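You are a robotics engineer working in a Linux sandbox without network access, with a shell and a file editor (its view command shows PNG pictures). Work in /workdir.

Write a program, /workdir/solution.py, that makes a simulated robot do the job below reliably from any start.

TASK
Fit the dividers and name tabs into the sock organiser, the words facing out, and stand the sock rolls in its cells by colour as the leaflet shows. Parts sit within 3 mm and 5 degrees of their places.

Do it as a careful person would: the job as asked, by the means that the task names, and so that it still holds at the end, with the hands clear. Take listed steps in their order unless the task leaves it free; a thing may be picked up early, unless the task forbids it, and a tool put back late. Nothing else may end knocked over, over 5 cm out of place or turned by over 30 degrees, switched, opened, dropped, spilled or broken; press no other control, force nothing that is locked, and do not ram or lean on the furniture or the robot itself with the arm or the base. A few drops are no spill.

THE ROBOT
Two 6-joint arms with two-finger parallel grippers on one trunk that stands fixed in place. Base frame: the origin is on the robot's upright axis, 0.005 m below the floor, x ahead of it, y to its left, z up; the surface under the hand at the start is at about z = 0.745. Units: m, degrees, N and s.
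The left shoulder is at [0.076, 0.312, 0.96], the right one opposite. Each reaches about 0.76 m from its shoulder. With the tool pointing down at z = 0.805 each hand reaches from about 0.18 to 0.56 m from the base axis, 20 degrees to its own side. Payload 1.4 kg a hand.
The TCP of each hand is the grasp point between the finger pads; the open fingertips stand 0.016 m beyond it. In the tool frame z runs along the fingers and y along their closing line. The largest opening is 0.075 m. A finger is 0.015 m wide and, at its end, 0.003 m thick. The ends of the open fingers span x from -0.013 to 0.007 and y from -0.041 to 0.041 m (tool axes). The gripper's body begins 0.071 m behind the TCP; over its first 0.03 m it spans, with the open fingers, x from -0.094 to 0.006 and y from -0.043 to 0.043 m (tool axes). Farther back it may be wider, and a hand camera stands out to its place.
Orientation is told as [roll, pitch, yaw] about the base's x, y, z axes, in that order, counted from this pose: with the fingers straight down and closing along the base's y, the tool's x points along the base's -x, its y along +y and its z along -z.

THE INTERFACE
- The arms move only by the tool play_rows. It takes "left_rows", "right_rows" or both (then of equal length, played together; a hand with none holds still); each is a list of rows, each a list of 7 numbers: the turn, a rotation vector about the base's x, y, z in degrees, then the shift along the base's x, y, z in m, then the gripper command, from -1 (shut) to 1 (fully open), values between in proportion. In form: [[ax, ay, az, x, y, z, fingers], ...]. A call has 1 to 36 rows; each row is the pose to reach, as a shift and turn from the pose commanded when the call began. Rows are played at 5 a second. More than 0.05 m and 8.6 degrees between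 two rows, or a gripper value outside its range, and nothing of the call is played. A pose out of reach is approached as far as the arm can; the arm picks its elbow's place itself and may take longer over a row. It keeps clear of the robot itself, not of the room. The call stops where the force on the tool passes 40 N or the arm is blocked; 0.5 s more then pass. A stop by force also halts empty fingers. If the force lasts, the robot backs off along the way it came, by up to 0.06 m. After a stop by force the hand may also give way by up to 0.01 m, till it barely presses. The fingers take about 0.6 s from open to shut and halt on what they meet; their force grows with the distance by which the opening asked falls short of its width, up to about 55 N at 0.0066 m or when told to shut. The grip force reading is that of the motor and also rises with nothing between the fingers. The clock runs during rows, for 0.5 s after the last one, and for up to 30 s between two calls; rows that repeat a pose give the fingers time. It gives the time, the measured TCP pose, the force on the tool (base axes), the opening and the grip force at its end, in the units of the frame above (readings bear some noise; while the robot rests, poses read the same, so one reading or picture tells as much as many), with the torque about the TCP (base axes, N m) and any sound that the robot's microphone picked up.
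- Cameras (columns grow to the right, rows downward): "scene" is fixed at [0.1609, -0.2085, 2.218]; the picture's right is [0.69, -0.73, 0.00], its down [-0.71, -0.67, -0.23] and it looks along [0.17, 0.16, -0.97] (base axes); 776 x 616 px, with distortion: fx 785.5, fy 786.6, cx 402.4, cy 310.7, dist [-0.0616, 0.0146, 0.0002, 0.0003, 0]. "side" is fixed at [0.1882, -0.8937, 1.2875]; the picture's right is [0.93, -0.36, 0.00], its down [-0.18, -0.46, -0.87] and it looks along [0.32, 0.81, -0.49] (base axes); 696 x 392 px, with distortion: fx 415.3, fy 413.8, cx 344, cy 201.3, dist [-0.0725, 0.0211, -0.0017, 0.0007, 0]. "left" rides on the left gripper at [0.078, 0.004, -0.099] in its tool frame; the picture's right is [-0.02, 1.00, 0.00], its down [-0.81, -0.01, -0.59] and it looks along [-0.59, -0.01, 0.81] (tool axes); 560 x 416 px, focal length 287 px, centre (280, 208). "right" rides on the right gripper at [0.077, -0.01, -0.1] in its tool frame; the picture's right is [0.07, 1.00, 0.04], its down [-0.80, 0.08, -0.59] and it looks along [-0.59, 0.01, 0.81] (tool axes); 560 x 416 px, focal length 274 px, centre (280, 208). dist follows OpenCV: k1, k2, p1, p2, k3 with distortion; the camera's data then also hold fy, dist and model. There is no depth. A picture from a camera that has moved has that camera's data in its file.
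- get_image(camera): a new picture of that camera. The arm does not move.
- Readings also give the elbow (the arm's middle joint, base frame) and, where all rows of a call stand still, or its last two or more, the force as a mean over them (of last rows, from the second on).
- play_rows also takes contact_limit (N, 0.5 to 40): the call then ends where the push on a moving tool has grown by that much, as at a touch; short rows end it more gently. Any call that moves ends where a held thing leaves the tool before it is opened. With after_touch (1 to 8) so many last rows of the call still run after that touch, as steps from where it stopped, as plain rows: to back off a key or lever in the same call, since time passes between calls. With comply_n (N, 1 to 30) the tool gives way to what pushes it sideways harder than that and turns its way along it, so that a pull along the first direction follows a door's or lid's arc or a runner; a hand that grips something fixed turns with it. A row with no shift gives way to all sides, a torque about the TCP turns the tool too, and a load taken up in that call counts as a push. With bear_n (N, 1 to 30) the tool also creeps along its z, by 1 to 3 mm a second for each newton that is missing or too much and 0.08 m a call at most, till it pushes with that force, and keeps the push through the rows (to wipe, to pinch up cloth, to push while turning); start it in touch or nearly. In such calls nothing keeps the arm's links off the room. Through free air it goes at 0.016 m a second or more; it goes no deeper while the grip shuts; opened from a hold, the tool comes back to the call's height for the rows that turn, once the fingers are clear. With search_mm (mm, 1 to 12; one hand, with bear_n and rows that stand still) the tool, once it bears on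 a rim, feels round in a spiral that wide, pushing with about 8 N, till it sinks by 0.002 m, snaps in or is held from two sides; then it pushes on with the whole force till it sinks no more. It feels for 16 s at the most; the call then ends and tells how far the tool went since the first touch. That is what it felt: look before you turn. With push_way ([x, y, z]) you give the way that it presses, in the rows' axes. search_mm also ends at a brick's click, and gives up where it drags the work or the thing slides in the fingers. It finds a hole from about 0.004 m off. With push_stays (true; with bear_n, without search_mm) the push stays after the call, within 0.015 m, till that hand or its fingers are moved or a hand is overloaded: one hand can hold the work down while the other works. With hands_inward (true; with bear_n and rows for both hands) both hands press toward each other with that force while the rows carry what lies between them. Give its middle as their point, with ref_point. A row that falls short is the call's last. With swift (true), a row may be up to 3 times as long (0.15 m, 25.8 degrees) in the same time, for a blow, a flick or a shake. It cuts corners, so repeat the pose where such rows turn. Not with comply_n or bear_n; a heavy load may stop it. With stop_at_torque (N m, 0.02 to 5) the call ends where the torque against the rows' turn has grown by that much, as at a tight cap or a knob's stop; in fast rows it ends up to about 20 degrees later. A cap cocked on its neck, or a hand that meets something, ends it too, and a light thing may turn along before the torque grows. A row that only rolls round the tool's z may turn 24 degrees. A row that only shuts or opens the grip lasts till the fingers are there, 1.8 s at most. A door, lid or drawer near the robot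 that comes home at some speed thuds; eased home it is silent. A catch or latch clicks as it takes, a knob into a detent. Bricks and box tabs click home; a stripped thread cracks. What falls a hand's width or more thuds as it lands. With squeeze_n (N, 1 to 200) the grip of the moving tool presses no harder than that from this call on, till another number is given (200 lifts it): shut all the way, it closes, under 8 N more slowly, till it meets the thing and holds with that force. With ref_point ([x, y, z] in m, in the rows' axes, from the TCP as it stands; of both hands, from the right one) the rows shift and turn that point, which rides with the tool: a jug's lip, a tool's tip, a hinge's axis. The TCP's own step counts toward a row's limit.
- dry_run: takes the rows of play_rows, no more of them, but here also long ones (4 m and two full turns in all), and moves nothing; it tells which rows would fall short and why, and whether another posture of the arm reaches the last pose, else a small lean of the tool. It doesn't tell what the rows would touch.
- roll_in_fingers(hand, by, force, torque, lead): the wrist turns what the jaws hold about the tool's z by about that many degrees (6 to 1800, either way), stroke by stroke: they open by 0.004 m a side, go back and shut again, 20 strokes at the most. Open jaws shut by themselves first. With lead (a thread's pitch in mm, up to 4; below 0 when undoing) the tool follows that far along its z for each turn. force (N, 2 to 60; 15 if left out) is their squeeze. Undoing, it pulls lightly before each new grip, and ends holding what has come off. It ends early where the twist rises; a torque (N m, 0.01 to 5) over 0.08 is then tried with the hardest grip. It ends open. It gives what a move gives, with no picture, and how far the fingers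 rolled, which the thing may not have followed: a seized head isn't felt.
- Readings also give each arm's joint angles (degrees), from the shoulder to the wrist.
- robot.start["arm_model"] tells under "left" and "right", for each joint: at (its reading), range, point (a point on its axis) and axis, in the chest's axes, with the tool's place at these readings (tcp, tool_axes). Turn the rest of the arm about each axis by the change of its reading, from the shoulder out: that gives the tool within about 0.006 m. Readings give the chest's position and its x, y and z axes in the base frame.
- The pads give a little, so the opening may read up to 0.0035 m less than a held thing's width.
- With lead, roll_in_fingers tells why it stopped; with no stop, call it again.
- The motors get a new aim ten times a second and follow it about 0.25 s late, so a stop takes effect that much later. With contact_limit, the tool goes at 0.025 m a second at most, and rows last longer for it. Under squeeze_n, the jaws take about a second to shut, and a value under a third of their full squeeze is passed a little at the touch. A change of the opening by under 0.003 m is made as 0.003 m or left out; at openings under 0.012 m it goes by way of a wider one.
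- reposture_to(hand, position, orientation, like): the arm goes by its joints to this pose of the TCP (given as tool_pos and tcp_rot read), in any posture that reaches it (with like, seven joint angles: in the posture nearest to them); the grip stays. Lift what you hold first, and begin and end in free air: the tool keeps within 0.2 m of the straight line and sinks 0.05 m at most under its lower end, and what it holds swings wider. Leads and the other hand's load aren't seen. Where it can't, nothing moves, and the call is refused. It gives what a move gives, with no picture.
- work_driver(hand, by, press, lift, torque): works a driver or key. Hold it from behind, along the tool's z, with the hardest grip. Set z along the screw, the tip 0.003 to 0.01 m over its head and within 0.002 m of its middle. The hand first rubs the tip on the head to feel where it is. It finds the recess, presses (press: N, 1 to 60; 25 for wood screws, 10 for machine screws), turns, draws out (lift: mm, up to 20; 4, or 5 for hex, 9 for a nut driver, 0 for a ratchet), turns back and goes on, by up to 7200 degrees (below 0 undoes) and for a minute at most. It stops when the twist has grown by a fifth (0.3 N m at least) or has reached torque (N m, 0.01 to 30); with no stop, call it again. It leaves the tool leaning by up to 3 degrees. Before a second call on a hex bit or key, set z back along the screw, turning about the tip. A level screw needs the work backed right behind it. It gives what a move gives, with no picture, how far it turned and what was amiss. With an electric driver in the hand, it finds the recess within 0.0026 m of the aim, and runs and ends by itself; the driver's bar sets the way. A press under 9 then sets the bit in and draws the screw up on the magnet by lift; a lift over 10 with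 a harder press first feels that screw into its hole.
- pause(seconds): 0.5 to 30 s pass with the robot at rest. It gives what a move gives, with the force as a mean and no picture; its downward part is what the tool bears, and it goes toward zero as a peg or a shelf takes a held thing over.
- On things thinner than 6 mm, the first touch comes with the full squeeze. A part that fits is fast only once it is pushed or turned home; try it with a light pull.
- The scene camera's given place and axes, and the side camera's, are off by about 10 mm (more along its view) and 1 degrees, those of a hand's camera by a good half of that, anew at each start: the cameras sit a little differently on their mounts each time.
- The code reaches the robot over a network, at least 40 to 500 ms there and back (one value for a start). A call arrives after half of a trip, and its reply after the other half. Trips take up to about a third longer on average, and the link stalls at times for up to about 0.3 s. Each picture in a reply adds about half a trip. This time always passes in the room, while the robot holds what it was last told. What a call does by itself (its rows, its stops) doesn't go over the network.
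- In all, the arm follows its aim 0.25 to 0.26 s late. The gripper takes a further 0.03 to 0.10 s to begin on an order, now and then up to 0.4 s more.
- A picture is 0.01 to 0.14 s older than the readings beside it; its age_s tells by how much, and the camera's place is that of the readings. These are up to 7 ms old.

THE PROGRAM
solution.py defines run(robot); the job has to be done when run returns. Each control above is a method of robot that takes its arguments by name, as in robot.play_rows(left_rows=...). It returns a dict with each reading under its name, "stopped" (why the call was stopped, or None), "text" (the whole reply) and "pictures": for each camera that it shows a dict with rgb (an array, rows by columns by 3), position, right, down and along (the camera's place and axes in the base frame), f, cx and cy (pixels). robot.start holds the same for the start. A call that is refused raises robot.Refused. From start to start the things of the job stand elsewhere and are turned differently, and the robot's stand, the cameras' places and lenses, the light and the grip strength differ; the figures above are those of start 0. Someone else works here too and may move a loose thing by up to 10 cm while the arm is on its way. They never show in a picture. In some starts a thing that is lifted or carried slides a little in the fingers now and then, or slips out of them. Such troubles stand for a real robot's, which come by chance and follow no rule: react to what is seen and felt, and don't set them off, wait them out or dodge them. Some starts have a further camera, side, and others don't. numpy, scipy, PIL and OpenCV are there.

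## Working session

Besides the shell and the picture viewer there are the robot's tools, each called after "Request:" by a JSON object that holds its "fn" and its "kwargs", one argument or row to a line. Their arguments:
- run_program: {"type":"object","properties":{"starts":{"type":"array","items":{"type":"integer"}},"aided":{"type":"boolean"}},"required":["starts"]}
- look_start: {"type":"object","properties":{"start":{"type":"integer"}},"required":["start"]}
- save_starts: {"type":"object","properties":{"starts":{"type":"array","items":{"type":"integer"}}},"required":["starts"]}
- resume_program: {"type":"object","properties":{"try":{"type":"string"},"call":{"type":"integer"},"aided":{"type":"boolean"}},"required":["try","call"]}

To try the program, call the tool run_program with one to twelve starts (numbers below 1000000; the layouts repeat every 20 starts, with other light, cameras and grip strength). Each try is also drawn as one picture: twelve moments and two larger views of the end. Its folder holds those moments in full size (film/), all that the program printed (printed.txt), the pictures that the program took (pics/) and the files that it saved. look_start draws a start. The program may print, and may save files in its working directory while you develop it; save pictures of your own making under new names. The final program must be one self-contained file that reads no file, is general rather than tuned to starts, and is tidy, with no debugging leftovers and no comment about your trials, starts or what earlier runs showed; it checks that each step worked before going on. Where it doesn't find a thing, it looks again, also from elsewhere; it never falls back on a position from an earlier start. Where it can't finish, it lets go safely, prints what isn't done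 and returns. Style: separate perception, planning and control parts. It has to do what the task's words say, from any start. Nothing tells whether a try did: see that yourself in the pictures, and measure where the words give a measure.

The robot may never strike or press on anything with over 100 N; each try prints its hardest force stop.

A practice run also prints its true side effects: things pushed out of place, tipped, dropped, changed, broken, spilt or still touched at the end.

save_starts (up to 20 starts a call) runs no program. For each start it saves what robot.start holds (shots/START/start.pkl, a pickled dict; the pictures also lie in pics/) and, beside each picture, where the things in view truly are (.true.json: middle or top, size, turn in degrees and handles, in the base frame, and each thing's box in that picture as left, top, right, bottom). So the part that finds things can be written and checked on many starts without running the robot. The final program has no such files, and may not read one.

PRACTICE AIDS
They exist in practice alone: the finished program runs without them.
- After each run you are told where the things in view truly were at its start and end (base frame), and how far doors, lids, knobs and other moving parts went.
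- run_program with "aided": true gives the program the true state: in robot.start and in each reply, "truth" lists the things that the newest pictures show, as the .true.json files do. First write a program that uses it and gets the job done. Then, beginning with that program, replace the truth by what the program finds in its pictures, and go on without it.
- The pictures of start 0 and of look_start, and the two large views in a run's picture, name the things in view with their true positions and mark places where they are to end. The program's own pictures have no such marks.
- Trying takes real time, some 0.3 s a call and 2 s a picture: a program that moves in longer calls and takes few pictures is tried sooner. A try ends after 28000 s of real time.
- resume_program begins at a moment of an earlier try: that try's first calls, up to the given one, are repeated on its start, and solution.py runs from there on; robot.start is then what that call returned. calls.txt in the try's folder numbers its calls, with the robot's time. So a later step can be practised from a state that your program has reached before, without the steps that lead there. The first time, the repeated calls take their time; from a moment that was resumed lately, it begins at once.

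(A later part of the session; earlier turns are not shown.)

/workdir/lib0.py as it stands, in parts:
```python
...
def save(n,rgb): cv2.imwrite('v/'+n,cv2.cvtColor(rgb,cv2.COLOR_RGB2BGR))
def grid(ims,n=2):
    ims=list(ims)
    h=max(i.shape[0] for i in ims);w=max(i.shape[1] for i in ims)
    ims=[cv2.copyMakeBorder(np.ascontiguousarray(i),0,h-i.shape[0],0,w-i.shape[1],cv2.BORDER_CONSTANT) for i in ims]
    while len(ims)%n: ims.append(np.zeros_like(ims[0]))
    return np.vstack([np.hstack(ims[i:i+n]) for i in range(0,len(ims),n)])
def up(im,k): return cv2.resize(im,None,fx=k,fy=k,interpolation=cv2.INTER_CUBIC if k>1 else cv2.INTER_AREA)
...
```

```bash
cd /workdir && cat src/k_arm.py src/l_crew.py src/m_move.py ex7.py dev.py lg.sh mk7.py
```

```text
# =============================================================================
# Control: the arms
# =============================================================================

class Setback(Exception):
    """A step didn't go as planned; the job looks again and makes a new plan."""


class Arm:
    """Moves one arm by its joints' readings and tells where its tool truly is."""

    ROWS_PER_CALL = 36
    SLACK = 0.15 * DEG
    FRICTION = np.radians([0.16, 0.45, 0.18, 0.25, 0.26, 0.2])

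    def __init__(self, robot, side):
        self.robot, self.side, self.reply = robot, side, robot.start
        self.kinematics = Kinematics(robot.start, side)
        self.calibration = None
        self.q = self.aim = self.kinematics.inverse(self.read_tool)[0]
        self.play, self.droop = np.zeros(6), np.zeros(3)
        self.grip = self.opening
        self.load, self.held = None, None

    def __str__(self):
        return f"{self.side} hand"

    def reading(self, name):
        return self.reply[f"{self.side}_{name}"]

    @property
    def read_tool(self):
        turn = Rotation.from_euler("xyz", self.reading("tcp_rot"), degrees=True).as_matrix()
        return pose(self.reading("tool_pos"), turn @ TOOL_DOWN)

    @property
    def tool(self):
        return self.calibration.tool(self.q, self.play)

    @property
    def opening(self):
        return self.reading("width")

    def hand(self):
        return hand_parts(self.tool, self.opening)

    def links(self):
        return arm_parts(self.calibration.frames(self.q), self.tool @ self.calibration.seat)

    def _note(self, reply):
        self.reply = reply
        coarse = self.kinematics.from_reading(self.reading("joint angles"))
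        tools = self.kinematics.forward(coarse + np.vstack([np.zeros(6), np.eye(6)]) * 0.1 * DEG)
        scale = np.repeat([0.1 * MM, 0.1 * DEG], 3)
        change = (between(tools[0], tools[1:]) / scale).T
        fine = np.linalg.solve(change.T @ change + 0.3 * np.eye(6), change.T @ (between(tools[0], self.read_tool) / scale))
        q = coarse + fine * 0.1 * DEG
        self.q, self.play = q, np.clip(self.play + (q - self.q) / self.SLACK, -1, 1)

    def send(self, aims, **options):
        """Plays one row for each joint vector; gives the reason if the call was stopped."""
        aims = np.atleast_2d(aims)
        for first in range(0, len(aims), self.ROWS_PER_CALL):
            batch = aims[first:first + self.ROWS_PER_CALL]
            start, tools = self.kinematics.forward(self.aim), self.kinematics.forward(batch)
            rows = np.c_[rotvec(tools[:, :3, :3] @ start[:3, :3].T) / DEG, tools[:, :3, 3] - start[:3, 3],
                         np.full(len(batch), np.clip(2 * self.grip / WIDEST - 1, -1, 1))]
            self._note(self.robot.play_rows(**{f"{self.side}_rows": rows.tolist()}, **options))
            self.aim, reason = batch[-1], self.reply["stopped"]
            if reason or "out of reach" in self.reply["text"]:
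                log("!!", reason, [line for line in self.reply["text"].splitlines() if "reach" in line or "sound" in line], (batch[[0, -1]] / DEG).round())
                distance, angle = gap(tools[-1], self.read_tool)
                self._take_up_slack()
                if reason or distance > 0.01 or angle > 2 * DEG:
                    return reason or "it fell short"
        return None

    def _take_up_slack(self):
        """After a stop the commanded pose is unknown; this makes it the pose that the tool has."""
        self.aim = self.q
        try:
            self._note(self.robot.reposture_to(hand=self.side, position=list(self.reading("tool_pos")),
                                               orientation=list(self.reading("tcp_rot")), like=list(self.reading("joint angles"))))
        except self.robot.Refused:
            self.droop = np.zeros(3)
        log("!! resync", (self.q - self.aim) / DEG, self.reply["text"][:12])

    def run(self, aims, **options):
        reason = self.send(aims, **options)
        if reason:
            raise Setback(f"the {self} was stopped: {reason}")

    def paced(self, way, step=0.03, turn=7 * DEG):
        """Joint vectors along a way, so close together that the tool keeps to these steps."""
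        way = np.vstack([self.aim, way])
        fine = np.concatenate([np.linspace(a, b, 40, endpoint=False) for a, b in zip(way, way[1:])] + [way[-1:]])
        tools = self.kinematics.forward(fine)
        distances, angles = gap(tools[:-1], tools[1:])
        joints = np.abs(np.diff(fine, axis=0)).max(axis=1)
        clock = np.r_[0, np.cumsum(np.max([distances / step, angles / turn, joints / turn], axis=0) + 1e-9)]
        ticks = np.linspace(0, clock[-1], int(np.ceil(clock[-1])) + 1)[1:]
        return np.stack([np.interp(ticks, clock, joint) for joint in fine.T], axis=1)

    def glide(self, tool, step=0.02):
        """Moves the tool straight to a pose, leading each joint by its friction and play."""
        distance, angle = gap(self.tool, tool)
        line = blend(self.tool, tool, np.linspace(0, 1, int(max(distance / step, angle / (5 * DEG))) + 2))
        q, room = self.calibration.joints(shifted(line, self.droop))
        if room[1:].min() < 0.3 * DEG:
            raise Setback(f"the {self} can't reach that far")
        way = np.tanh(2 * np.diff(q, axis=0) / self.FRICTION)
        play = np.clip(self.play + 2 * way, -1, 1) * self.calibration.values[Calibration.PLAY]
        self.run(q[1:] + way * self.FRICTION - play)

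    def miss(self, tool):
        """How far the tool, or the farthest end of its load, is from a pose: sideways and upward."""
        points = np.zeros((1, 3)) if self.load is None else apply(self.held, self.load.shape.corners)
        offsets = apply(self.tool, points) - apply(tool, points)
        return np.hypot(offsets[:, 0], offsets[:, 1]).max(), self.tool[2, 3] - tool[2, 3]

    def settle(self, tool, sideways, upward, tries=6):
        """Corrects the tool in free air till it is within these distances of a pose."""
        for _ in range(tries):
            aside, above = self.miss(tool)
            if aside < sideways and abs(above) < upward:
                break
            self.glide(tool)
            self.droop = np.clip(self.droop + 0.2 * (tool - self.tool)[:3, 3], -3 * MM, 3 * MM)
        log("   settle", _, (np.array(self.miss(tool)) / MM).round(1), (self.droop / MM).round(1))

    def set_grip(self, opening, **options):
        self.grip = opening
        self.run(self.aim, **options)


class Scene:
    """What is known of the things on the table."""

    def __init__(self):
        self.tray, self.organiser = Thing("tray", TRAY, pose()), Thing("organiser", ORGANISER, pose())
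        self.parts = []
        self._ground = (None, None)

    def standing(self, but=None):
        return [thing for thing in [self.tray, self.organiser] + self.parts if thing is not but]

    def ground(self, but=None):
        things = self.standing(but)
        state = np.array([thing.pose for thing in things]).tobytes()
        if self._ground[0] != state:
            self._ground = (state, Ground(things))
        return self._ground[1]


class Crew:
    """Both arms and the cameras: gets about and looks."""

    PARKED = np.radians([80, 7, 7, -14, 0, 0])

    def __init__(self, robot, scene):
        self.robot, self.scene = robot, scene
        self.arms = [Arm(robot, "left"), Arm(robot, "right")]
        self.rng = np.random.default_rng(0)
        self.overhead = None

    def other(self, arm):
        return self.arms[arm is self.arms[0]]

    def space(self, arm, but=None):
        other = self.other(arm)
        return Space(arm.calibration, self.scene.ground(but), arm_balls(other.calibration.frames(other.q)))

    def parking(self, arm):
        return self.PARKED * (np.sign(arm.kinematics.foot[1]), 1, 1, 1, 1, 1)

    def travel(self, arm, goal, insist=True):
        """Brings an arm, and what it holds, through free air to a posture; the other arm makes way if it must."""
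        space = self.space(arm, arm.load)
        gate = space.gate(arm.tool)
        if gate is not None:
            arm.glide(gate)
        load = np.zeros((0, 3)) if arm.load is None else apply(arm.held, arm.load.shape.skin(0.008))
        way = space.route(arm.q, goal, max(arm.grip, arm.opening), load) if space.arm_clearance(goal, load) > 0 else None
        if way is not None:
            arm.run(arm.paced(way))
        elif insist:
            self.park(self.other(arm), insist=False)
            self.travel(arm, goal, insist=False)
        else:
            raise Setback(f"there is no free way for the {arm}")

    def park(self, arm, insist=True):
        if np.abs(arm.q - self.parking(arm)).max() > 2 * DEG:
            self.travel(arm, self.parking(arm), insist)

    def reach(self, arm, tool):
        """Brings a tool through free air to a pose."""
        gate = self.space(arm, arm.load).gate(tool)
        self.travel(arm, arm.calibration.joints(tool if gate is None else gate)[0])
        if gate is not None:
            arm.glide(tool)

    def take_view(self, arm, target, distances, rating, space=None):
        """Brings a camera to the best rated of the free viewpoints of a target; tells whether there was one."""
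        space = space or self.space(arm)
        q, cameras = space.viewpoints(target, distances, self.rng)
        apart = np.flatnonzero(space.arm_clearance(q[:600]) > 0.025)[:200]
        q, cameras = q[apart], cameras[apart]
        goal = space.first_clear(q[np.argsort(0.04 * np.abs(q - arm.q).max(axis=1, initial=0) - rating(cameras))], WIDEST, 0.02)
        if goal is None or self.space(arm).route(arm.q, goal, WIDEST, np.zeros((0, 3))) is None:
            return False
        arm.grip = WIDEST
        self.travel(arm, goal, insist=False)
        return True

    def picture(self, camera):
        return self.robot.get_image(camera=camera)["pictures"][camera]

    def overview(self):
        view = View(self.picture("scene"))
        view.pose = self.overhead
        view.blocked = view.silhouette([part for arm in self.arms for part in arm.hand() + arm.links()], 5)
        keep("scene", view, parts=[(t.kind, t.colour, t.pose) for t in self.scene.parts])
        return view

    def look(self, arm):
        """A located picture from a hand's camera; the arm's calibration learns from it."""
        view, other = View(self.picture(arm.side)), self.other(arm)
        expected, covariance = arm.calibration.camera(arm.q, arm.play)
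        view.pose = expected
        for carrier in self.arms:
            if carrier.load:
                carrier.load.pose = carrier.tool @ carrier.held
        view.blocked = (view.silhouette(arm.hand(), 4 if len(arm.calibration.pictures) > 4 else 16)
                        | view.silhouette(other.hand(), 4) | view.silhouette(other.links(), 6))
        fit = locate_hand_camera(view, covariance, [self.scene.tray, self.scene.organiser], self.scene.standing())
        share, count = fit.support()
        log("      look", arm.side, round(share, 2), round(count), (between(expected, view.pose) / np.repeat([MM, DEG], 3)).round(2))
        if share > 0.38 and count > 40:
            view.doubt = 6 * fit.covariance[view]
            arm.calibration.learn_picture(arm.q, arm.play, view.pose, view.doubt)
        else:
            view.pose, view.doubt = expected, covariance
        keep("look", view, side=arm.side, q=arm.q, play=arm.play, aim=arm.aim, tool=arm.tool, opening=arm.opening, cov=view.doubt, share=share, count=count, parts=[(t.kind, t.colour, t.pose) for t in self.scene.parts], t=arm.reply['t'])
        return view

    def set_up(self):
        """Finds the tray, then learns each arm's true geometry from a few unlike views of it."""
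        for arm in self.arms:
            arm.send(arm.paced(self.parking(arm)))
        view = View(self.picture("scene"))
        if locate_scene_camera(view, self.scene.tray, self.scene.organiser) < 0.35:
            raise Setback("the tray with the organiser isn't seen")
        self.overhead = view.pose
        base = level(0, 0, 0, heading(view.pose @ inv(view.told)))
        base = shifted(base, view.pose[:3, 3] - apply(base, view.told[:3, 3]))
        for arm in self.arms:
            seat = inv(arm.read_tool) @ View(self.picture(arm.side)).told
            arm.calibration = Calibration(arm.kinematics, base, seat)
        return view

    def calibrate(self, arm):
        calibration = arm.calibration
        for turn in range(8):
            space = self.space(arm)
            target = np.array([-0.02, np.sign(arm.kinematics.foot[1]) * (0.0, 0.06, 0.12)[turn % 3], 0.075])
            q, _ = space.viewpoints(target, (0.2, 0.3) if turn < 2 else (0.14, 0.28), self.rng)
            q = q[:400]
            worth = calibration.worth(q) if turn else calibration.tool(q)[:, 2, 2] * -10
            self.travel(arm, space.first_clear(q[np.argsort(0.5 * np.abs(q - arm.q).max(axis=1) - worth)], WIDEST, 0.03 if turn else 0.06))
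            self.look(arm)


# =============================================================================
# Control: taking a part and setting it down
# =============================================================================

class Transfer:
    """One move of one part, watched by the other hand's camera."""

    def __init__(self, crew, part, move):
        self.crew, self.scene, self.part, self.move = crew, crew.scene, part, move
        self.arm, self.watcher, self.ways = move.arm, crew.other(move.arm), handling(part.shape)
        self.cameras = [self.arm]

    def run(self):
        self.arm.grip = self.move.take.opening
        self.crew.reach(self.arm, self.move.take.hover)
        self.post_watcher()
        self.take()
        self.set_down()

    def post_watcher(self):
        """Puts the idle hand where it sees the part come to its place and is out of the working arm's way."""
        crew, move, calibration = self.crew, self.move, self.arm.calibration
        stops = calibration.joints(np.array([move.take.tool, move.take.hover, shifted(move.leave.hover, 0.01 * Z), move.leave.tool]))[0]
        way = np.concatenate([np.linspace(a, b, 6) for a, b in zip(stops, stops[1:])])
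        space = Space(self.watcher.calibration, self.scene.ground(), arm_balls(calibration.frames(way)).reshape(-1, 3))
        points = apply(move.leave.hover @ inv(move.grip), self.part.shape.skin(0.01))
        target, hand = points.mean(axis=0), hand_parts(move.leave.hover, move.width)

        def rating(cameras):
            eyes = cameras[:, :3, 3]
            seen = [1 - np.any([h.shape.hides(apply(inv(h.pose), eye), apply(inv(h.pose), points[::len(points) // 30 + 1]))
                                for h in hand], axis=0).mean() for eye in eyes]
            rays = unit(eyes - target)
            return seen * (0.4 + abs(rays @ move.leave.tool[:3, 1])) * np.minimum(rays[:, 2] / 0.6, 1) * 0.3 / np.linalg.norm(eyes - target, axis=1)

        if crew.take_view(self.watcher, target, (0.22, 0.42), rating, space):
            self.cameras.append(self.watcher)
        else:
            crew.park(self.watcher, insist=False)

    def lower(self, tool, precision):
        """Goes down in short steps, which the soft arm can't press hard; gives the height left where it is held up."""
        arm = self.arm
        top = tool + pose(unit(Z - tool[2, 1] * tool[:3, 1]) * max(arm.miss(tool)[1], 0)) - pose()
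        for stage in blend(top, tool, np.linspace(0, 1, int(gap(top, tool)[0] / 0.013) + 2)[1:]):
            arm.glide(stage, 0.007)
            log("   stage", (np.array(arm.miss(stage)) / MM).round(1), arm.reading("force"))
            if arm.miss(stage)[1] > 4 * MM:
                break
            if arm.miss(stage)[0] > 2 * precision:
                arm.glide(stage)
        return arm.miss(tool)[1]

    def take(self):
        crew, arm, part, stance = self.crew, self.arm, self.part, self.move.take
        planned = part.pose
        view = crew.look(arm)
        fit = follow(part, part.views + [view], self.scene.standing(), spread(1.5, 1.5, 1, 1, 1, 1))
        log("   hover", np.array(fit.support(view)), between(planned, part.pose) / np.repeat([MM, DEG], 3))
        tool, hover = (part.pose @ inv(planned) @ end for end in (stance.tool, stance.hover))
        depth = apply(part.pose, part.shape.corners)[:, 2].max() - apply(tool, finger_points()[0])[:, 2].min()
        arm.settle(blend(tool, hover, min((depth + 0.008) / self.ways.lift, 1)), MM, 2.5 * MM)
        if self.lower(tool, MM) > 4 * MM:
            raise Setback(f"the fingers met something on their way down to the {part}")
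        arm.settle(tool, MM, MM, 4)
        arm.set_grip(0, squeeze_n=self.ways.squeeze)
        log("   shut", arm.opening, arm.reading("finger_force"), (np.array(arm.miss(tool)) / MM).round(1))
        if not -0.15 * self.move.width - 3.8 * MM < arm.opening - self.move.width < 3 * MM:
            raise Setback(f"the fingers didn't close on the {part} as they should")
        held = inv(arm.tool) @ part.pose
        held = pose(rotation=turn_onto(held[:3, :3] @ (inv(part.pose) @ tool)[:3, 1], Y)) @ held
        arm.load, arm.held, part.views = part, shifted(held, -held[1, 3] * Y), []
        arm.glide(hover, 0.012)

    def measure_load(self, doubt):
        """Sees how the part now sits in the fingers; gives how far its ends are from where they were thought to be."""
        arm, part = self.arm, self.part
        views = [self.crew.look(camera) for camera in self.cameras]
        tool = views[0].pose @ inv(arm.calibration.seat)
        part.pose = tool @ arm.held
        turn, lever = arm.held[:3, :3].T, np.cross(arm.held[:3, 3], np.eye(3))
        own = np.block([[turn, turn @ lever], [0 * turn, turn]])
        start = part.pose
        loose = follow(part, views, self.scene.standing(), own @ spread(10, 0.7, 8, 0.7, 15, 0.7) @ own.T)
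        slid, part.pose = part.pose, start
        fit = follow(part, views, self.scene.standing(), own @ doubt @ own.T)
        log("   merits", round(fit.merit()), round(loose.merit()), between(inv(start) @ tool, inv(slid) @ tool) / np.repeat([MM, DEG], 3))
        if loose.merit() > fit.merit() + 0.08 * loose.support()[1]:
            fit, part.pose = loose, slid
        before, arm.held = arm.held, inv(arm.tool) @ part.pose
        log("   load", np.array([fit.support(v) for v in views]).ravel(), between(inv(before), inv(arm.held)) / np.repeat([MM, DEG], 3), arm.opening)
        return np.linalg.norm(apply(before, part.shape.corners) - apply(arm.held, part.shape.corners), axis=1).max()

    def set_down(self):
        crew, arm, part, move = self.crew, self.arm, self.part, self.move
        crew.reach(arm, shifted(move.leave.hover, 0.01 * Z))
        self.measure_load(spread(1, 0.7, 1, 0.7, 1, 0.7))
        turns = gap(move.place @ self.ways.twins @ inv(arm.held), move.leave.tool)[1]
        twins = self.ways.twins[turns < turns.min() + 12 * DEG]
        stance = one_of(stances(crew.space(arm, part), self.ways, inv(arm.held)[None], np.array([move.width]), move.place, self.ways.releases, twins), 0)
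        log("   leave", np.array([stance.cost, *gap(stance.tool, move.leave.tool)]) * (1, 1000, 57))
        if not np.isfinite(stance.cost):
            twin = self.ways.twins[turns.argmin()]
            stance = Stance(0, *(shifted(move.place @ twin @ inv(arm.held), Z * h) if h is not None else move.leave.opening for h in (0, None, self.ways.lift)))
        arm.glide(shifted(stance.hover, 0.005 * Z))
        arm.settle(stance.hover, MM, 2 * MM)
        self.measure_load(spread(1, 0.7, 1, 0.7, 1, 0.7))
        left = self.lower(stance.tool, MM)
        log("   left", left / MM)
        if left < 4 * MM:
            arm.settle(stance.tool, MM, 1.5 * MM, 2)
        arm.load = None
        part.pose = move.place
        arm.set_grip(stance.opening)
        arm.glide(stance.hover, 0.012)
        part.views = [crew.look(camera) for camera in self.cameras]
        fit = follow(part, part.views, self.scene.standing(), spread(2, 2, 3, 2, 2, 2))
        log("   placed", np.array([fit.support(v) for v in part.views]).ravel(), between(move.place, part.pose) / np.repeat([MM, DEG], 3))


ROLLS=@ROLLS@
TABS=@TABS@
def run(robot):
    scene=Scene();crew=Crew(robot,scene);truth=robot.start['truth']
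    try:
        crew.set_up()
        o=[t for t in truth if t['name']=='sock organiser'][0];W=level(*o['centre'][:2],o['foot_top_z'][0],(o['yaw']+90)*DEG);key=tuple(o['centre'][:2])
        for t in truth:
            if 'div' in t['name']: scene.parts.append(Thing(t['name'],SHORT_DIVIDER if 'short' in t['name'] else LONG_DIVIDER,inv(W)@level(*t['centre'],t['yaw']*DEG)))
        scene.parts+=[Thing('sock roll',ROLL,pose(p),c) for c,p in ROLLS[key]]+[Thing('name tab',TAB,np.array(p),c) for c,p in TABS.get(key,[])]
        v=crew.overview()
        for arm in crew.arms:
            crew.calibrate(arm)
            if arm.side=='right':
                V=[]
                for d in((-.5,.5,.7),(-.3,-.6,.7)):
                    p=np.array([0,-.26,.04]);crew.take_view(arm,p,(.22,.3),lambda c:unit(c[:,:3,3]-p)@d);V.append(crew.look(arm))
                for t in scene.parts:
                    if t.shape is not ROLL:
                        t.views=V;a=t.pose;f=follow(t,V,scene.standing(),spread(1,1,1,1,1,1));print(t,np.round(f.support(),2),between(a,t.pose)/np.repeat([MM,DEG],3))
                    else: t.views=[v]
            crew.travel(arm,crew.parking(arm))
        slots=sum(leaflet(),[]);done=[]
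        for k,s in enumerate(slots):
            C=[t for t in scene.parts if t.shape is s.shape and t.colour==s.colour and t not in done]
            for part in C[:1]:
                for _ in range(4):
                    t0=time.time();print('===',s.name,'t',max(a.reply['t'] for a in crew.arms),'pic',len(KEPT))
                    spare=[p for p in perches() if all(gap(p,t.pose)[0]>.04 for t in scene.parts)] if s.shape is TAB else [o.pose for o in slots[k+1:] if o.shape is s.shape][-2:]
                    m=Planner(part,{a:crew.space(a,part) for a in crew.arms}).move_to(s.pose,spare)
                    if m is None: break
                    print('  ',m.arm,np.array([m.take.cost,m.leave.cost,np.arccos(-.999*m.take.tool[2,2])/DEG]),m.grip[:3,3]/MM,m.place[:3,3]/MM,round(m.take.opening/MM),round(m.leave.opening/MM))
                    try: Transfer(crew,part,m).run()
                    except Setback as e:
                        print('SETBACK',e);m.arm.load=None;m.arm.set_grip(min(m.arm.opening+.012,WIDEST));m.arm.glide(shifted(m.arm.tool,Z*.04));crew.look(m.arm);break
                    print('   took',time.time()-t0)
                    if m.place is s.pose: break
                done.append(part)
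        for arm in crew.arms: crew.travel(arm,crew.parking(arm))
    except Exception:
        import traceback;print(traceback.format_exc())
    finally:
        pickle.dump(KEPT,open('log.pkl','wb'));print('\n'*3000)


import pickle,time
np.set_printoptions(precision=2,suppress=True,linewidth=170)
KEPT=[]
def log(*a): print(*a)
def keep(name,view,**more):
    KEPT.append(dict(name=name,picture=dict(rgb=view.rgb,f=view.focal[0],fy=view.focal[1],cx=view.centre[0]+.5,cy=view.centre[1]+.5,dist=view.dist,position=view.told[:3,3],right=view.told[:3,0],down=view.told[:3,1],along=view.told[:3,2]),pose=view.pose,blocked=np.packbits(view.blocked),**more))
#!/bin/bash
# lg.sh run [extra exclude regex]
grep -v '^$' runs/$1/printed.txt | grep -v -E "${2:-look |stage|settle|took|^plan|^short|^long|name tab \[}" | sed -E 's/np.float64//g; s/([0-9]\.[0-9]{3})[0-9]*/\1/g; s/array//g; s/ +/ /g; s/\[ /[/g' | cut -c1-220
from lib0 import *
R=pickle.load(open('v/rolls.pkl','rb'));TP=pickle.load(open('v/tabposes.pkl','rb'))
key=lambda i:tuple([t for t in truth(i) if t['name']=='sock organiser'][0]['centre'][:2])
s=open('ex7.py').read().replace('@ROLLS@',repr({key(i):[(c,p.round(4).tolist()) for c,p in R[i]] for i in R})).replace('@TABS@',repr({key(i):[(c,TP[j,c].tolist()) for j,c in TP if j==i] for i in R}))
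open('ex7b.py','w').write(s)
```

```bash
cd /workdir && cat lib0.py lib1.py show.py build.py par.sh; ls runs runs/013_start17 runs/013_start17/film | head -80
```

```text
import pickle,json,numpy as np,cv2,os
def st(i): return pickle.load(open(f'shots/{i}/start.pkl','rb'))
def truth(i):
    out={}
    for c in ['scene','side','left','right']:
        p=f'shots/{i}/pics/000_{c}.true.json'
        if os.path.exists(p):
            for t in json.load(open(p))['things']:
                out[(t['name'],tuple(t.get('centre',t.get('top'))))]=t
    return list(out.values())
def save(n,rgb): cv2.imwrite('v/'+n,cv2.cvtColor(rgb,cv2.COLOR_RGB2BGR))
def grid(ims,n=2):
    ims=list(ims)
    h=max(i.shape[0] for i in ims);w=max(i.shape[1] for i in ims)
    ims=[cv2.copyMakeBorder(np.ascontiguousarray(i),0,h-i.shape[0],0,w-i.shape[1],cv2.BORDER_CONSTANT) for i in ims]
    while len(ims)%n: ims.append(np.zeros_like(ims[0]))
    return np.vstack([np.hstack(ims[i:i+n]) for i in range(0,len(ims),n)])
def up(im,k): return cv2.resize(im,None,fx=k,fy=k,interpolation=cv2.INTER_CUBIC if k>1 else cv2.INTER_AREA)
def runlog(r):
    import glob
    return pickle.load(open(glob.glob(f'runs/{r}*log.pkl' if r.endswith('/') else f'runs/{r}*/log.pkl')[0],'rb'))
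np.set_printoptions(precision=4,suppress=True,linewidth=170)
def camR(p):
    from scipy.spatial.transform import Rotation as Rot
    return Rot.from_matrix(np.array([p['right'],p['down'],p['along']]).T).as_matrix()
def proj(p,X):
    c=(np.asarray(X,float)-p['position'])@camR(p); x=c[...,0]/c[...,2]; y=c[...,1]/c[...,2]
    if 'dist' in p:
        k1,k2,p1,p2,k3=p['dist']; r=x*x+y*y; d=1+k1*r+k2*r*r
        x,y=x*d+2*p1*x*y+p2*(r+2*x*x),y*d+p1*(r+2*y*y)+2*p2*x*y
    return np.stack([p['f']*x+p['cx'],p.get('fy',p['f'])*y+p['cy']],-1)
def org(i):
    t=[t for t in truth(i) if t['name']=='sock organiser'][0]
    a=np.radians(t['yaw']+90); R=np.array([[np.cos(a),-np.sin(a),0],[np.sin(a),np.cos(a),0],[0,0,1]])
    return np.array([*t['centre'][:2],t['foot_top_z'][0]]),R
def rd(r,s):
    from scipy.spatial.transform import Rotation
    T=np.eye(4);T[:3,3]=r[s+'_tool_pos'];T[:3,:3]=Rotation.from_euler('xyz',r[s+'_tcp_rot'],degrees=True).as_matrix()@np.diag([-1.,1,-1]);return T
from lib0 import *
from sol import *
import time
def draw(v,things,scen=None,k=2,col=(0,255,0),sp=3):
    im=up(v.rgb,k)
    b=cv2.resize(v.blocked,im.shape[1::-1],interpolation=cv2.INTER_NEAREST);im[cv2.morphologyEx(b,cv2.MORPH_GRADIENT,np.ones((2,2)))>0]=(255,0,255)
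    for t in things:
        s=Sighting(v,t,scen if scen is not None else things,sp)
        for x,y in (v.project(apply(t.pose,s.points))+.5)*k-.5: cv2.circle(im,(int(round(x)),int(round(y))),1 if k>=2 else 0,col,-1)
    return im
def true_world(i):
    o,R=org(i);W=pose(o,R)
    th=[Thing('tray',TRAY,pose()),Thing('organiser',ORGANISER,pose())]
    for t in truth(i):
        if 'div' in t['name']: th.append(Thing(t['name'],SHORT_DIVIDER if 'short' in t['name'] else LONG_DIVIDER,inv(W)@level(*t['centre'],t['yaw']*DEG)))
    return W,th
def mmdeg(d): return (np.asarray(d)/np.r_[MM,MM,MM,DEG,DEG,DEG]).round(2)
def mkview(e):
    v=View(e['picture']);v.pose=e['pose'];v.blocked=np.unpackbits(e['blocked'])[:v.blocked.size].reshape(v.blocked.shape);return v
def crop(v,p,mm=32,out=200,im=None,k=1):
    c=v.project(np.array([p]))[0];r=mm*MM*v.focal[0]/apply(inv(v.pose),p)[2]
    s=out/2/r;im=v.rgb if im is None else im
    return cv2.warpAffine(im,np.array([[s/k,0,out/2-s*c[0]+s*(.5/k-.5)],[0,s/k,out/2-s*c[1]+s*(.5/k-.5)]]),(out,out),flags=cv2.INTER_CUBIC)
def cropdraw(v,p,things,scen,mm=32,out=200,col=(255,0,255)):
    im=crop(v,p,mm,out);c=v.project(np.array([p]))[0];s=out/2/(mm*MM*v.focal[0]/apply(inv(v.pose),p)[2])
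    for t in things:
        S=Sighting(v,t,scen,2)
        for x,y in (v.project(apply(t.pose,S.points))-c)*s+out/2: cv2.circle(im,(int(round(x)),int(round(y))),1 if out>=260 else 0,col,-1)
    return im
def ideal(i):
    s=st(i);W,th=true_world(i);cal={}
    for side in('left','right'):
        c=Calibration(Kinematics(s,side),inv(W),inv(rd(s,side))@View(s['pictures'][side]).told);cal[side]=c
    return W,th,cal
def tilt(T): return round(float(np.arccos(np.clip(-T[2,2],-1,1))/DEG))
SH={'short divider':SHORT_DIVIDER,'long divider':LONG_DIVIDER,'name tab':TAB,'sock roll':ROLL}
def parts(e): return [Thing(k,SH[k],p,c) for k,c,p in e['parts']]
BASE=[Thing('tray',TRAY,pose()),Thing('organiser',ORGANISER,pose())]
from lib1 import *
import sys
L=runlog(sys.argv[1]);k=float(sys.argv[2]);ims=[]
for n in sys.argv[3:]:
    e=L[int(n.rstrip('r'))];v=mkview(e);P=parts(e) if 'parts' in e else []
    im=draw(v,[] if n.endswith('r') else P,BASE+P,k);cv2.putText(im,n+' '+e.get('side',''),(3,14),0,.5,(255,255,0));ims.append(im)
save('a.png',grid(ims,min(len(ims),max(1,int(3.1/k)))))
import glob,sys,re
src=''.join(open(f).read() for f in sorted(glob.glob('src/*.py')))
dev=open('dev.py').read()
open('sol.py','w').write(src+dev)
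if len(sys.argv)>1:
    if sys.argv[1]=='final':
        out=re.sub(r'(?m)^\s*(log|keep)\(.*\n','',src).rstrip()+'\n'
    else: out=src+dev+''.join('\n\n'+open(f).read() for f in sys.argv[1:] if f!='dev')
    open('solution.py','w').write(out)
#!/bin/bash
# usage: par.sh script "args1" "args2"
export OMP_NUM_THREADS=1 OPENBLAS_NUM_THREADS=1
python3 $1 $2 > v/o1.txt 2>&1 &
python3 $1 $3 > v/o2.txt 2>&1; wait; cat v/o1.txt v/o2.txt
runs:
002_start1
003_start0
004_start1
004_start11
004_start4
004_start7
005_start4
006_start4
007_start1
008_start10
008_start2
009_start10
009_start13
009_start15
009_start17
009_start18
009_start2
011_start2
012_start10
012_start13
012_start15
012_start2
013_start10
013_start13
013_start15
013_start17
013_start18
013_start2

runs/013_start17:
calls.txt
film
film.png
log.pkl
pics
printed.txt
solution.py

runs/013_start17/film:
00_0s.png
01_34s.png
02_74s.png
03_112s.png
04_160s.png
05_231s.png
06_292s.png
07_421s.png
08_583s.png
09_724s.png
10_852s.png
11_975s.png
```

```bash
cd /workdir && ./lg.sh 013_start17 'stage|settle|took|^plan|^short|^long|name tab \[' | head -90
```

```text
 look left 0.69 597 [-8.94 -22.13 4.25 -2.2 -0.55 -1.89]
 look left 0.68 582 [-0.25 -6.74 -8.68 -0.32 0.87 0.41]
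 look left 0.78 438 [-1.91 -5.06 -1.81 -0.56 -0. -0.16]
 look left 0.66 591 [-1.49 0.57 0.04 0.17 -0.03 -0.26]
 look left 0.24 197 [-5.51 4.99 -3.56 -0.55 0.91 -0.55]
 look left 0.28 187 [1.84 2.64 -0.26 0.2 -0.33 0.03]
 look left 0.25 212 [5.48 2.14 -1.93 -0.22 -0.53 -0.19]
 look left 0.31 297 [0.07 1.8 -3.07 0.03 -0.24 0.04]
 look right 0.6 499 [28.1 -9.31 22.16 -0.18 -1.22 -0.98]
 look right 0.49 370 [2.42 10.98 -0.15 0.68 0.35 0.07]
 look right 0.52 535 [-3.63 0.13 -0.02 0.11 -0.35 -0.13]
 look right 0.58 394 [2.5 1.26 1.79 0.32 -0.22 -0. ]
 look right 0.48 418 [5.56 -0.59 -0.31 -0.1 -0.94 -0.56]
 look right 0.52 568 [-1.36 -2.52 3.37 0.06 -0.32 0.09]
 look right 0.57 568 [-0.05 -0.87 1.75 -0.06 -0.19 0.24]
 look right 0.6 549 [0.91 0.16 2.98 0.36 0.09 0.1 ]
 look right 0.39 207 [-0.04 -1.48 -2.71 0.12 0.25 0. ]
 look right 0.29 218 [4.35 -1.12 -0.1 -0.23 -0.12 0.22]
=== far short divider t 127.0 pic 19
 right hand [0.19 0.25 28.82] [-3. 0. 13.2] [67. 0. 30.] 25 25
 look right 0.45 392 [1.92 0.33 1.2 -0.19 0.04 -0.01]
 hover [0.58 123.25] [-1.58 -3.14 -2.38 0.31 0.79 -1.18]
 shut 0.004 57.5 [0.6 -0.3]
 look right 0.59 430 [2.4 1.29 2.31 0.2 0.08 -0.23]
 look left 0.14 60 [-1.36 2.13 1.06 -0.06 0.09 -0.25]
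 merits 86 86 [-2.58 -0.64 0.81 -0.2 -0.06 -0.18]
 load [0.7 111.22 0.48 110.43] [0.34 -2.19 -1.2 -0.26 -0.16 -0.03] 0.004
 leave [0.26 2.38 0.3 ]
 look right 0.59 443 [0.5 1.93 0.66 -0. 0.01 -0.35]
 look left 0.13 48 [-0.42 1.57 0.45 -0.12 0.03 0.12]
 merits 86 89 [-4.22 1.35 2.23 -0.08 0.21 -0.06]
 load [0.7 114.5 0.47 108.45] [0.61 0.91 0.68 -0.2 0.24 0.1 ] 0.004
 left 37.698
 look right 0.57 474 [0.06 0.18 0.01 0.11 -0.05 -0.08]
 look left 0.14 71 [-1.37 2.24 0.2 -0.12 0.11 -0.14]
 placed [0.63 166.73 0.07 15.53] [-0.93 0.4 0.15 1.97 -0.02 0.19]
=== middle short divider t 168.6 pic 26
 right hand [0.14 0.18 19.91] [-2.05 0. 13.64] [0. 0. 30.] 25 25
 look right 0.29 312 [-0.34 -0.18 -0.74 0.03 -0.08 0.01]
 hover [0.11 24.43] [1.44 5.49 -2.67 -0.91 -0.46 3.05]
 shut 0.004 57.9 [1.9 0.4]
 look right 0.63 528 [-0.19 0.61 0.1 0.08 -0.13 -0.15]
 look left 0.3 246 [0.77 -3.82 -1.82 0.31 -0.11 -0.03]
 merits 55 70 [-13.85 -0.51 8.57 -0.03 0.37 -0.21]
 load [0.67 109.81 0.36 76.02] [1.51 -0.16 3.23 -0.17 0.23 -0.26] 0.004
 leave [0.17 3.18 0.5 ]
 look right 0.63 514 [-0.21 -0.45 0.17 0.02 0. -0.06]
 look left 0.31 255 [0.87 -3.67 -1.85 0.32 -0.12 -0.02]
 merits 45 67 [-8.21 0.18 6.07 1.29 -5.01 -0.15]
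 load [0.91 150.45 0.22 41.87] [-8.38 0.41 5.7 1.26 -5.03 -0.11] 0.004
 left -0.629
 look right 0.57 488 [0.21 -0.11 0.2 0. -0.02 -0.01]
 look left 0.3 267 [1.36 -1.12 -0.16 0.03 -0.19 -0.17]
 placed [0.7 153.62 0.45 69.58] [0.88 0.18 -1.63 0.19 -0.2 0.14]
=== near short divider t 218.6 pic 33
 right hand [0.12 0.14 11.29] [-1.04 0. 13.91] [-67. 0. 30.] 25 25
 look right 0.28 369 [-4.68 -1.83 -1.36 -0.16 0.42 -0.07]
 hover [0.2 53.77] [3.92 2.16 1.33 0.85 -0.13 -2.2 ]
 shut 0.004 57.8 [3.2 -0.2]
 look right 0.59 396 [-0.27 1.03 -0.16 0.2 0.05 -0.07]
 look left 0.42 358 [-1.2 -0.38 1.01 0.06 0.16 -0.06]
 merits 47 67 [5.48 -1.23 -8.09 -0.58 0.32 -0.23]
 load [0.66 115.04 0.42 77.99] [5.82 -1.12 -7.62 -0.6 0.12 -0.15] 0.004
 leave [0.14 9.69 0.62]
 look right 0.55 330 [-0.88 0.29 -0.37 0.19 -0. -0.07]
 look left 0.41 359 [-0.94 -0.43 0.42 -0. 0.1 -0.01]
 merits 64 64 [0.01 -0.05 0.12 0.01 -0.13 -0.06]
 load [0.64 111.33 0.42 78.4 ] [-0.3 0.74 0.34 -0.05 -0.29 -0.01] 0.004
 left 40.544
 look right 0.52 311 [-0.78 -0.19 -0.47 0.13 0.04 0. ]
 look left 0.39 354 [-0.44 -0.45 0.35 -0.02 0.05 -0.01]
 placed [0.48 103.65 0.39 52.44] [1.43 -1.04 -1.8 0.64 -0.21 0.48]
=== left long divider t 260.7 pic 40
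 right hand [0.19 0.25 29.83] [27. 0. 13.2] [0. 33.5 30. ] 25 25
 look right 0.36 343 [-4.26 0.29 -1.49 0.04 0.14 -0.04]
 hover [0.18 38.73] [1.22 7.41 -0.21 4.81 0.29 0.29]
 shut 0.004 58.0 [2.5 0.1]
 look right 0.42 281 [-2.26 0.43 0.57 -0.07 0.17 0.04]
 look left 0.31 181 [1.7 4.24 1.34 0.66 0.11 0.08]
 merits 2 -13 [0.52 -0.16 3.5 1.43 -1.91 -0.67]
 load [0.71 116.83 0.14 39.47] [-0.6 0.71 -0.59 0.32 1.21 -0.5 ] 0.004
 leave [0.26 1.28 1.6 ]
 look right 0.42 293 [-3.56 1.22 0.78 -0.29 -0.01 0. ]
 look left 0.32 186 [4.41 -0.9 -0.42 -0.29 -0.43 -0.17]
 merits 9 51 [0.55 -0.51 16.08 0.48 -1.28 -0.36]
 load [0.48 66.68 0.47 127.34] [2.73 2.37 16.77 0.53 -1.01 -0.36] 0.004
 left 63.395
 look right 0.35 236 [-0.59 -1.25 0.18 -0.15 0.18 -0.04]
 look left 0.28 177 [4.27 -1.01 -0.63 -0.32 -0.42 -0.17]
 placed [0.54 104.69 0.24 46.48] [-0.74 2.61 3.91 0.24 2.5 1.45]
```

```bash
cd /workdir && python3 - <<'E'
from lib0 import *
import glob
f=sorted(glob.glob('runs/013_start17/film/*.png'))
ims=[cv2.imread(x)[...,::-1] for x in f]
print(ims[0].shape)
save('a.png',grid([up(ims[i],.8) for i in (1,2,4,11)],2))
E
for s in 2 10 13 15 18; do echo "--- $s"; grep -E 'look |===' runs/013_start$s/printed.txt | awk '/===/{printf "\n%s %s %s: ",$2,$3,$NF} /look/{printf "%s%d ",substr($2,1,1),$3*100}' | head -24; echo; done
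```

```text
(400, 640, 3)
--- 2
l62 l63 l64 l64 l60 l66 l67 l64 r69 r61 r66 r65 r69 r65 r65 r67 r72 r61 
far short 19: l62 l65 r56 l66 r56 l63 r56 
middle short 26: r67 r65 l67 r64 l65 r61 l62 
near short 33: r65 r65 l57 r64 l57 r62 l57 
left long 40: r65 r72 l65 r71 l66 r70 l66 
right long 47: r70 r69 l62 r70 l63 r68 l61 
yellow name 54: r69 r64 l71 r64 l71 r62 l70 
yellow name 61: r64 r70 
orange name 63: r76 r66 l68 r68 l68 r66 l65 
orange name 70: r71 r67 l67 r64 l66 r64 l66 
green name 77: r61 r72 l62 r70 l62 r71 l62 
green name 84: r70 
blue sock 85: l67 l65 r64 l62 r64 l61 r64 
blue sock 92: l63 l66 r56 l61 r56 l62 r57 
yellow sock 99: l67 l67 r59 l65 r57 l63 r59 
yellow sock 106: l71 l64 r71 l59 r71 l33 r41 
red sock 113: l83 l35 r26 l35 r26 l35 r26 
red sock 120: l67 l25 r23 l27 r28 l28 r23 
white sock 127: l28 l36 r41 l35 r41 l27 r41 
white sock 134: l0 l38 r38 l37 r38 l37 r37 
teal sock 141: l18 l12 
teal sock 143: l38 l31 r46 l31 r46 l27 r47 
pink sock 150: l36 l47 r37 l49 r36 l46 r37 
pink sock 157: l56 l49 r25 l47 r25 l45 r26 
--- 10
l67 l70 l69 l72 l74 l76 l69 l77 r71 r56 r73 r59 r63 r70 r63 r56 r69 r66 
far short 19: l68 l71 l70 l68 
middle short 23: r61 r62 l63 r62 l63 r62 l62 
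near short 30: r62 r61 l62 r59 l64 r57 l62 
left long 37: r56 r65 l74 r64 l73 r65 l71 
right long 44: r68 r66 l64 r62 l62 r61 l63 
yellow name 51: r63 r62 
orange name 53: r77 r77 
green name 55: r60 r65 l67 r65 l67 r65 l67 
green name 62: r63 r60 r57 r57 
green name 66: r81 r66 l68 r66 l68 r63 l67 
blue sock 73: l73 l64 r60 l56 r61 l62 r62 
blue sock 80: l77 l72 r60 l70 r60 l15 r19 
yellow sock 87: l59 l17 r24 l24 r23 l21 r23 
yellow sock 94: l62 l44 r37 l43 r39 l42 r39 
red sock 101: l79 l36 r35 l41 r36 l39 r37 
red sock 108: l68 l40 r23 l39 r24 l38 r25 
white sock 115: l91 l48 r35 l50 r36 l42 r34 
white sock 122: l47 l33 l33 l31 
teal sock 126: l64 l36 l28 l28 
teal sock 130: l34 l33 r43 l35 r43 l31 r43 
pink sock 137: l50 l48 
pink sock 139: l45 l49 r44 l49 r43 l44 r43 
--- 13
l71 l64 l67 l76 l65 l65 l70 l72 r71 r60 r73 r66 r66 r69 r65 r65 r73 r66 
far short 19: r63 r64 l66 r65 l64 r64 l69 
middle short 26: r66 r68 l63 r69 l63 r66 l63 
near short 33: r66 r66 l70 r64 l70 r65 l72 
left long 40: r64 r71 l66 r71 l68 r70 l69 
right long 47: r70 r69 l64 r66 l63 r65 l64 
yellow name 54: r70 r68 l64 r67 l63 r65 l62 
orange name 61: r79 r83 
green name 63: r68 r69 
blue sock 65: l68 l62 r62 l61 r63 l60 r65 
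blue sock 72: l59 l63 r61 l62 r61 l61 r61 
yellow sock 79: l79 l64 r60 l61 r59 l61 r60 
yellow sock 86: l80 l64 r65 l63 r64 l62 r65 
red sock 93: l69 l67 r72 l69 r72 l68 r71 
red sock 100: l88 l63 r60 l61 r59 l60 r60 
white sock 107: l59 l60 r68 l63 r67 l66 r67 
white sock 114: l64 l67 l64 l38 
teal sock 118: l64 l61 r51 l54 r52 l61 r53 
teal sock 125: l61 l57 r50 l57 r49 l57 r49 
pink sock 132: l90 l49 r53 l47 r52 l55 r52 
pink sock 139: l51 l48 r54 l51 r53 l48 r55 
--- 15
l66 l60 l66 l74 l60 l62 l68 l70 r62 r49 r60 r52 r60 r54 r53 r60 r56 r53 
far short 19: r51 r52 l60 r54 l56 r51 l61 
middle short 26: r55 r56 l62 r56 l63 r54 l62 
near short 33: r55 r56 l64 r56 l65 r52 l67 
left long 40: r57 r59 l63 r56 l63 r54 l62 
right long 47: r56 r56 l67 r56 l66 r56 l65 
yellow name 54: r68 r56 l68 r56 l69 r56 l70 
orange name 61: r60 r54 l59 r54 l59 r51 l57 
green name 68: r52 r45 l73 r48 l73 r45 l72 
green name 75: r74 r60 l64 r54 l65 r52 l64 
blue sock 82: l61 l63 r25 l63 r24 l66 r24 
blue sock 89: l63 l67 r54 l68 r55 l68 r56 
yellow sock 96: 
--- 18
l66 l62 l56 l62 l63 l63 l65 l66 r59 r52 r44 r64 r56 r52 r59 r56 r56 r55 
far short 19: r47 r56 l62 r59 l62 r56 l63 
middle short 26: r50 r59 l59 r60 l60 r59 l60 
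near short 33: r55 r60 l60 r62 l61 r60 l60 
left long 40: r53 r59 l65 r57 l66 r55 l65 
right long 47: r54 r57 l61 r56 l61 r56 l60 
yellow name 54: r70 r55 l65 r50 l65 r50 l65 
yellow name 61: r60 r60 
orange name 63: r52 r59 l65 r59 l65 r57 l63 
green name 70: r62 r49 l66 r49 l66 r47 l66 
blue sock 77: l52 l62 r48 l60 r48 l60 r49 
blue sock 84: l88 l61 r57 l57 r59 l57 r57 
yellow sock 91: l75 l57 r51 l57 r51 l56 r52 
yellow sock 98: l64 l59 r56 l59 r57 l60 r57 
red sock 105: l83 l60 r56 l61 r56 l62 r56 
red sock 112: l72 l67 r50 l69 r49 l66 r50 
white sock 119: l59 l55 r47 l55 r47 l56 r48 
white sock 126: l69 l63 r55 l60 r55 l62 r55 
teal sock 133: l81 l81 
teal sock 135: l82 l59 r53 l57 r54 l60 r54 
pink sock 142: l0 l56 r56 l56 r56 l57 r56 
pink sock 149: l91 l57 r64 l53 r64 l55 r62 
```

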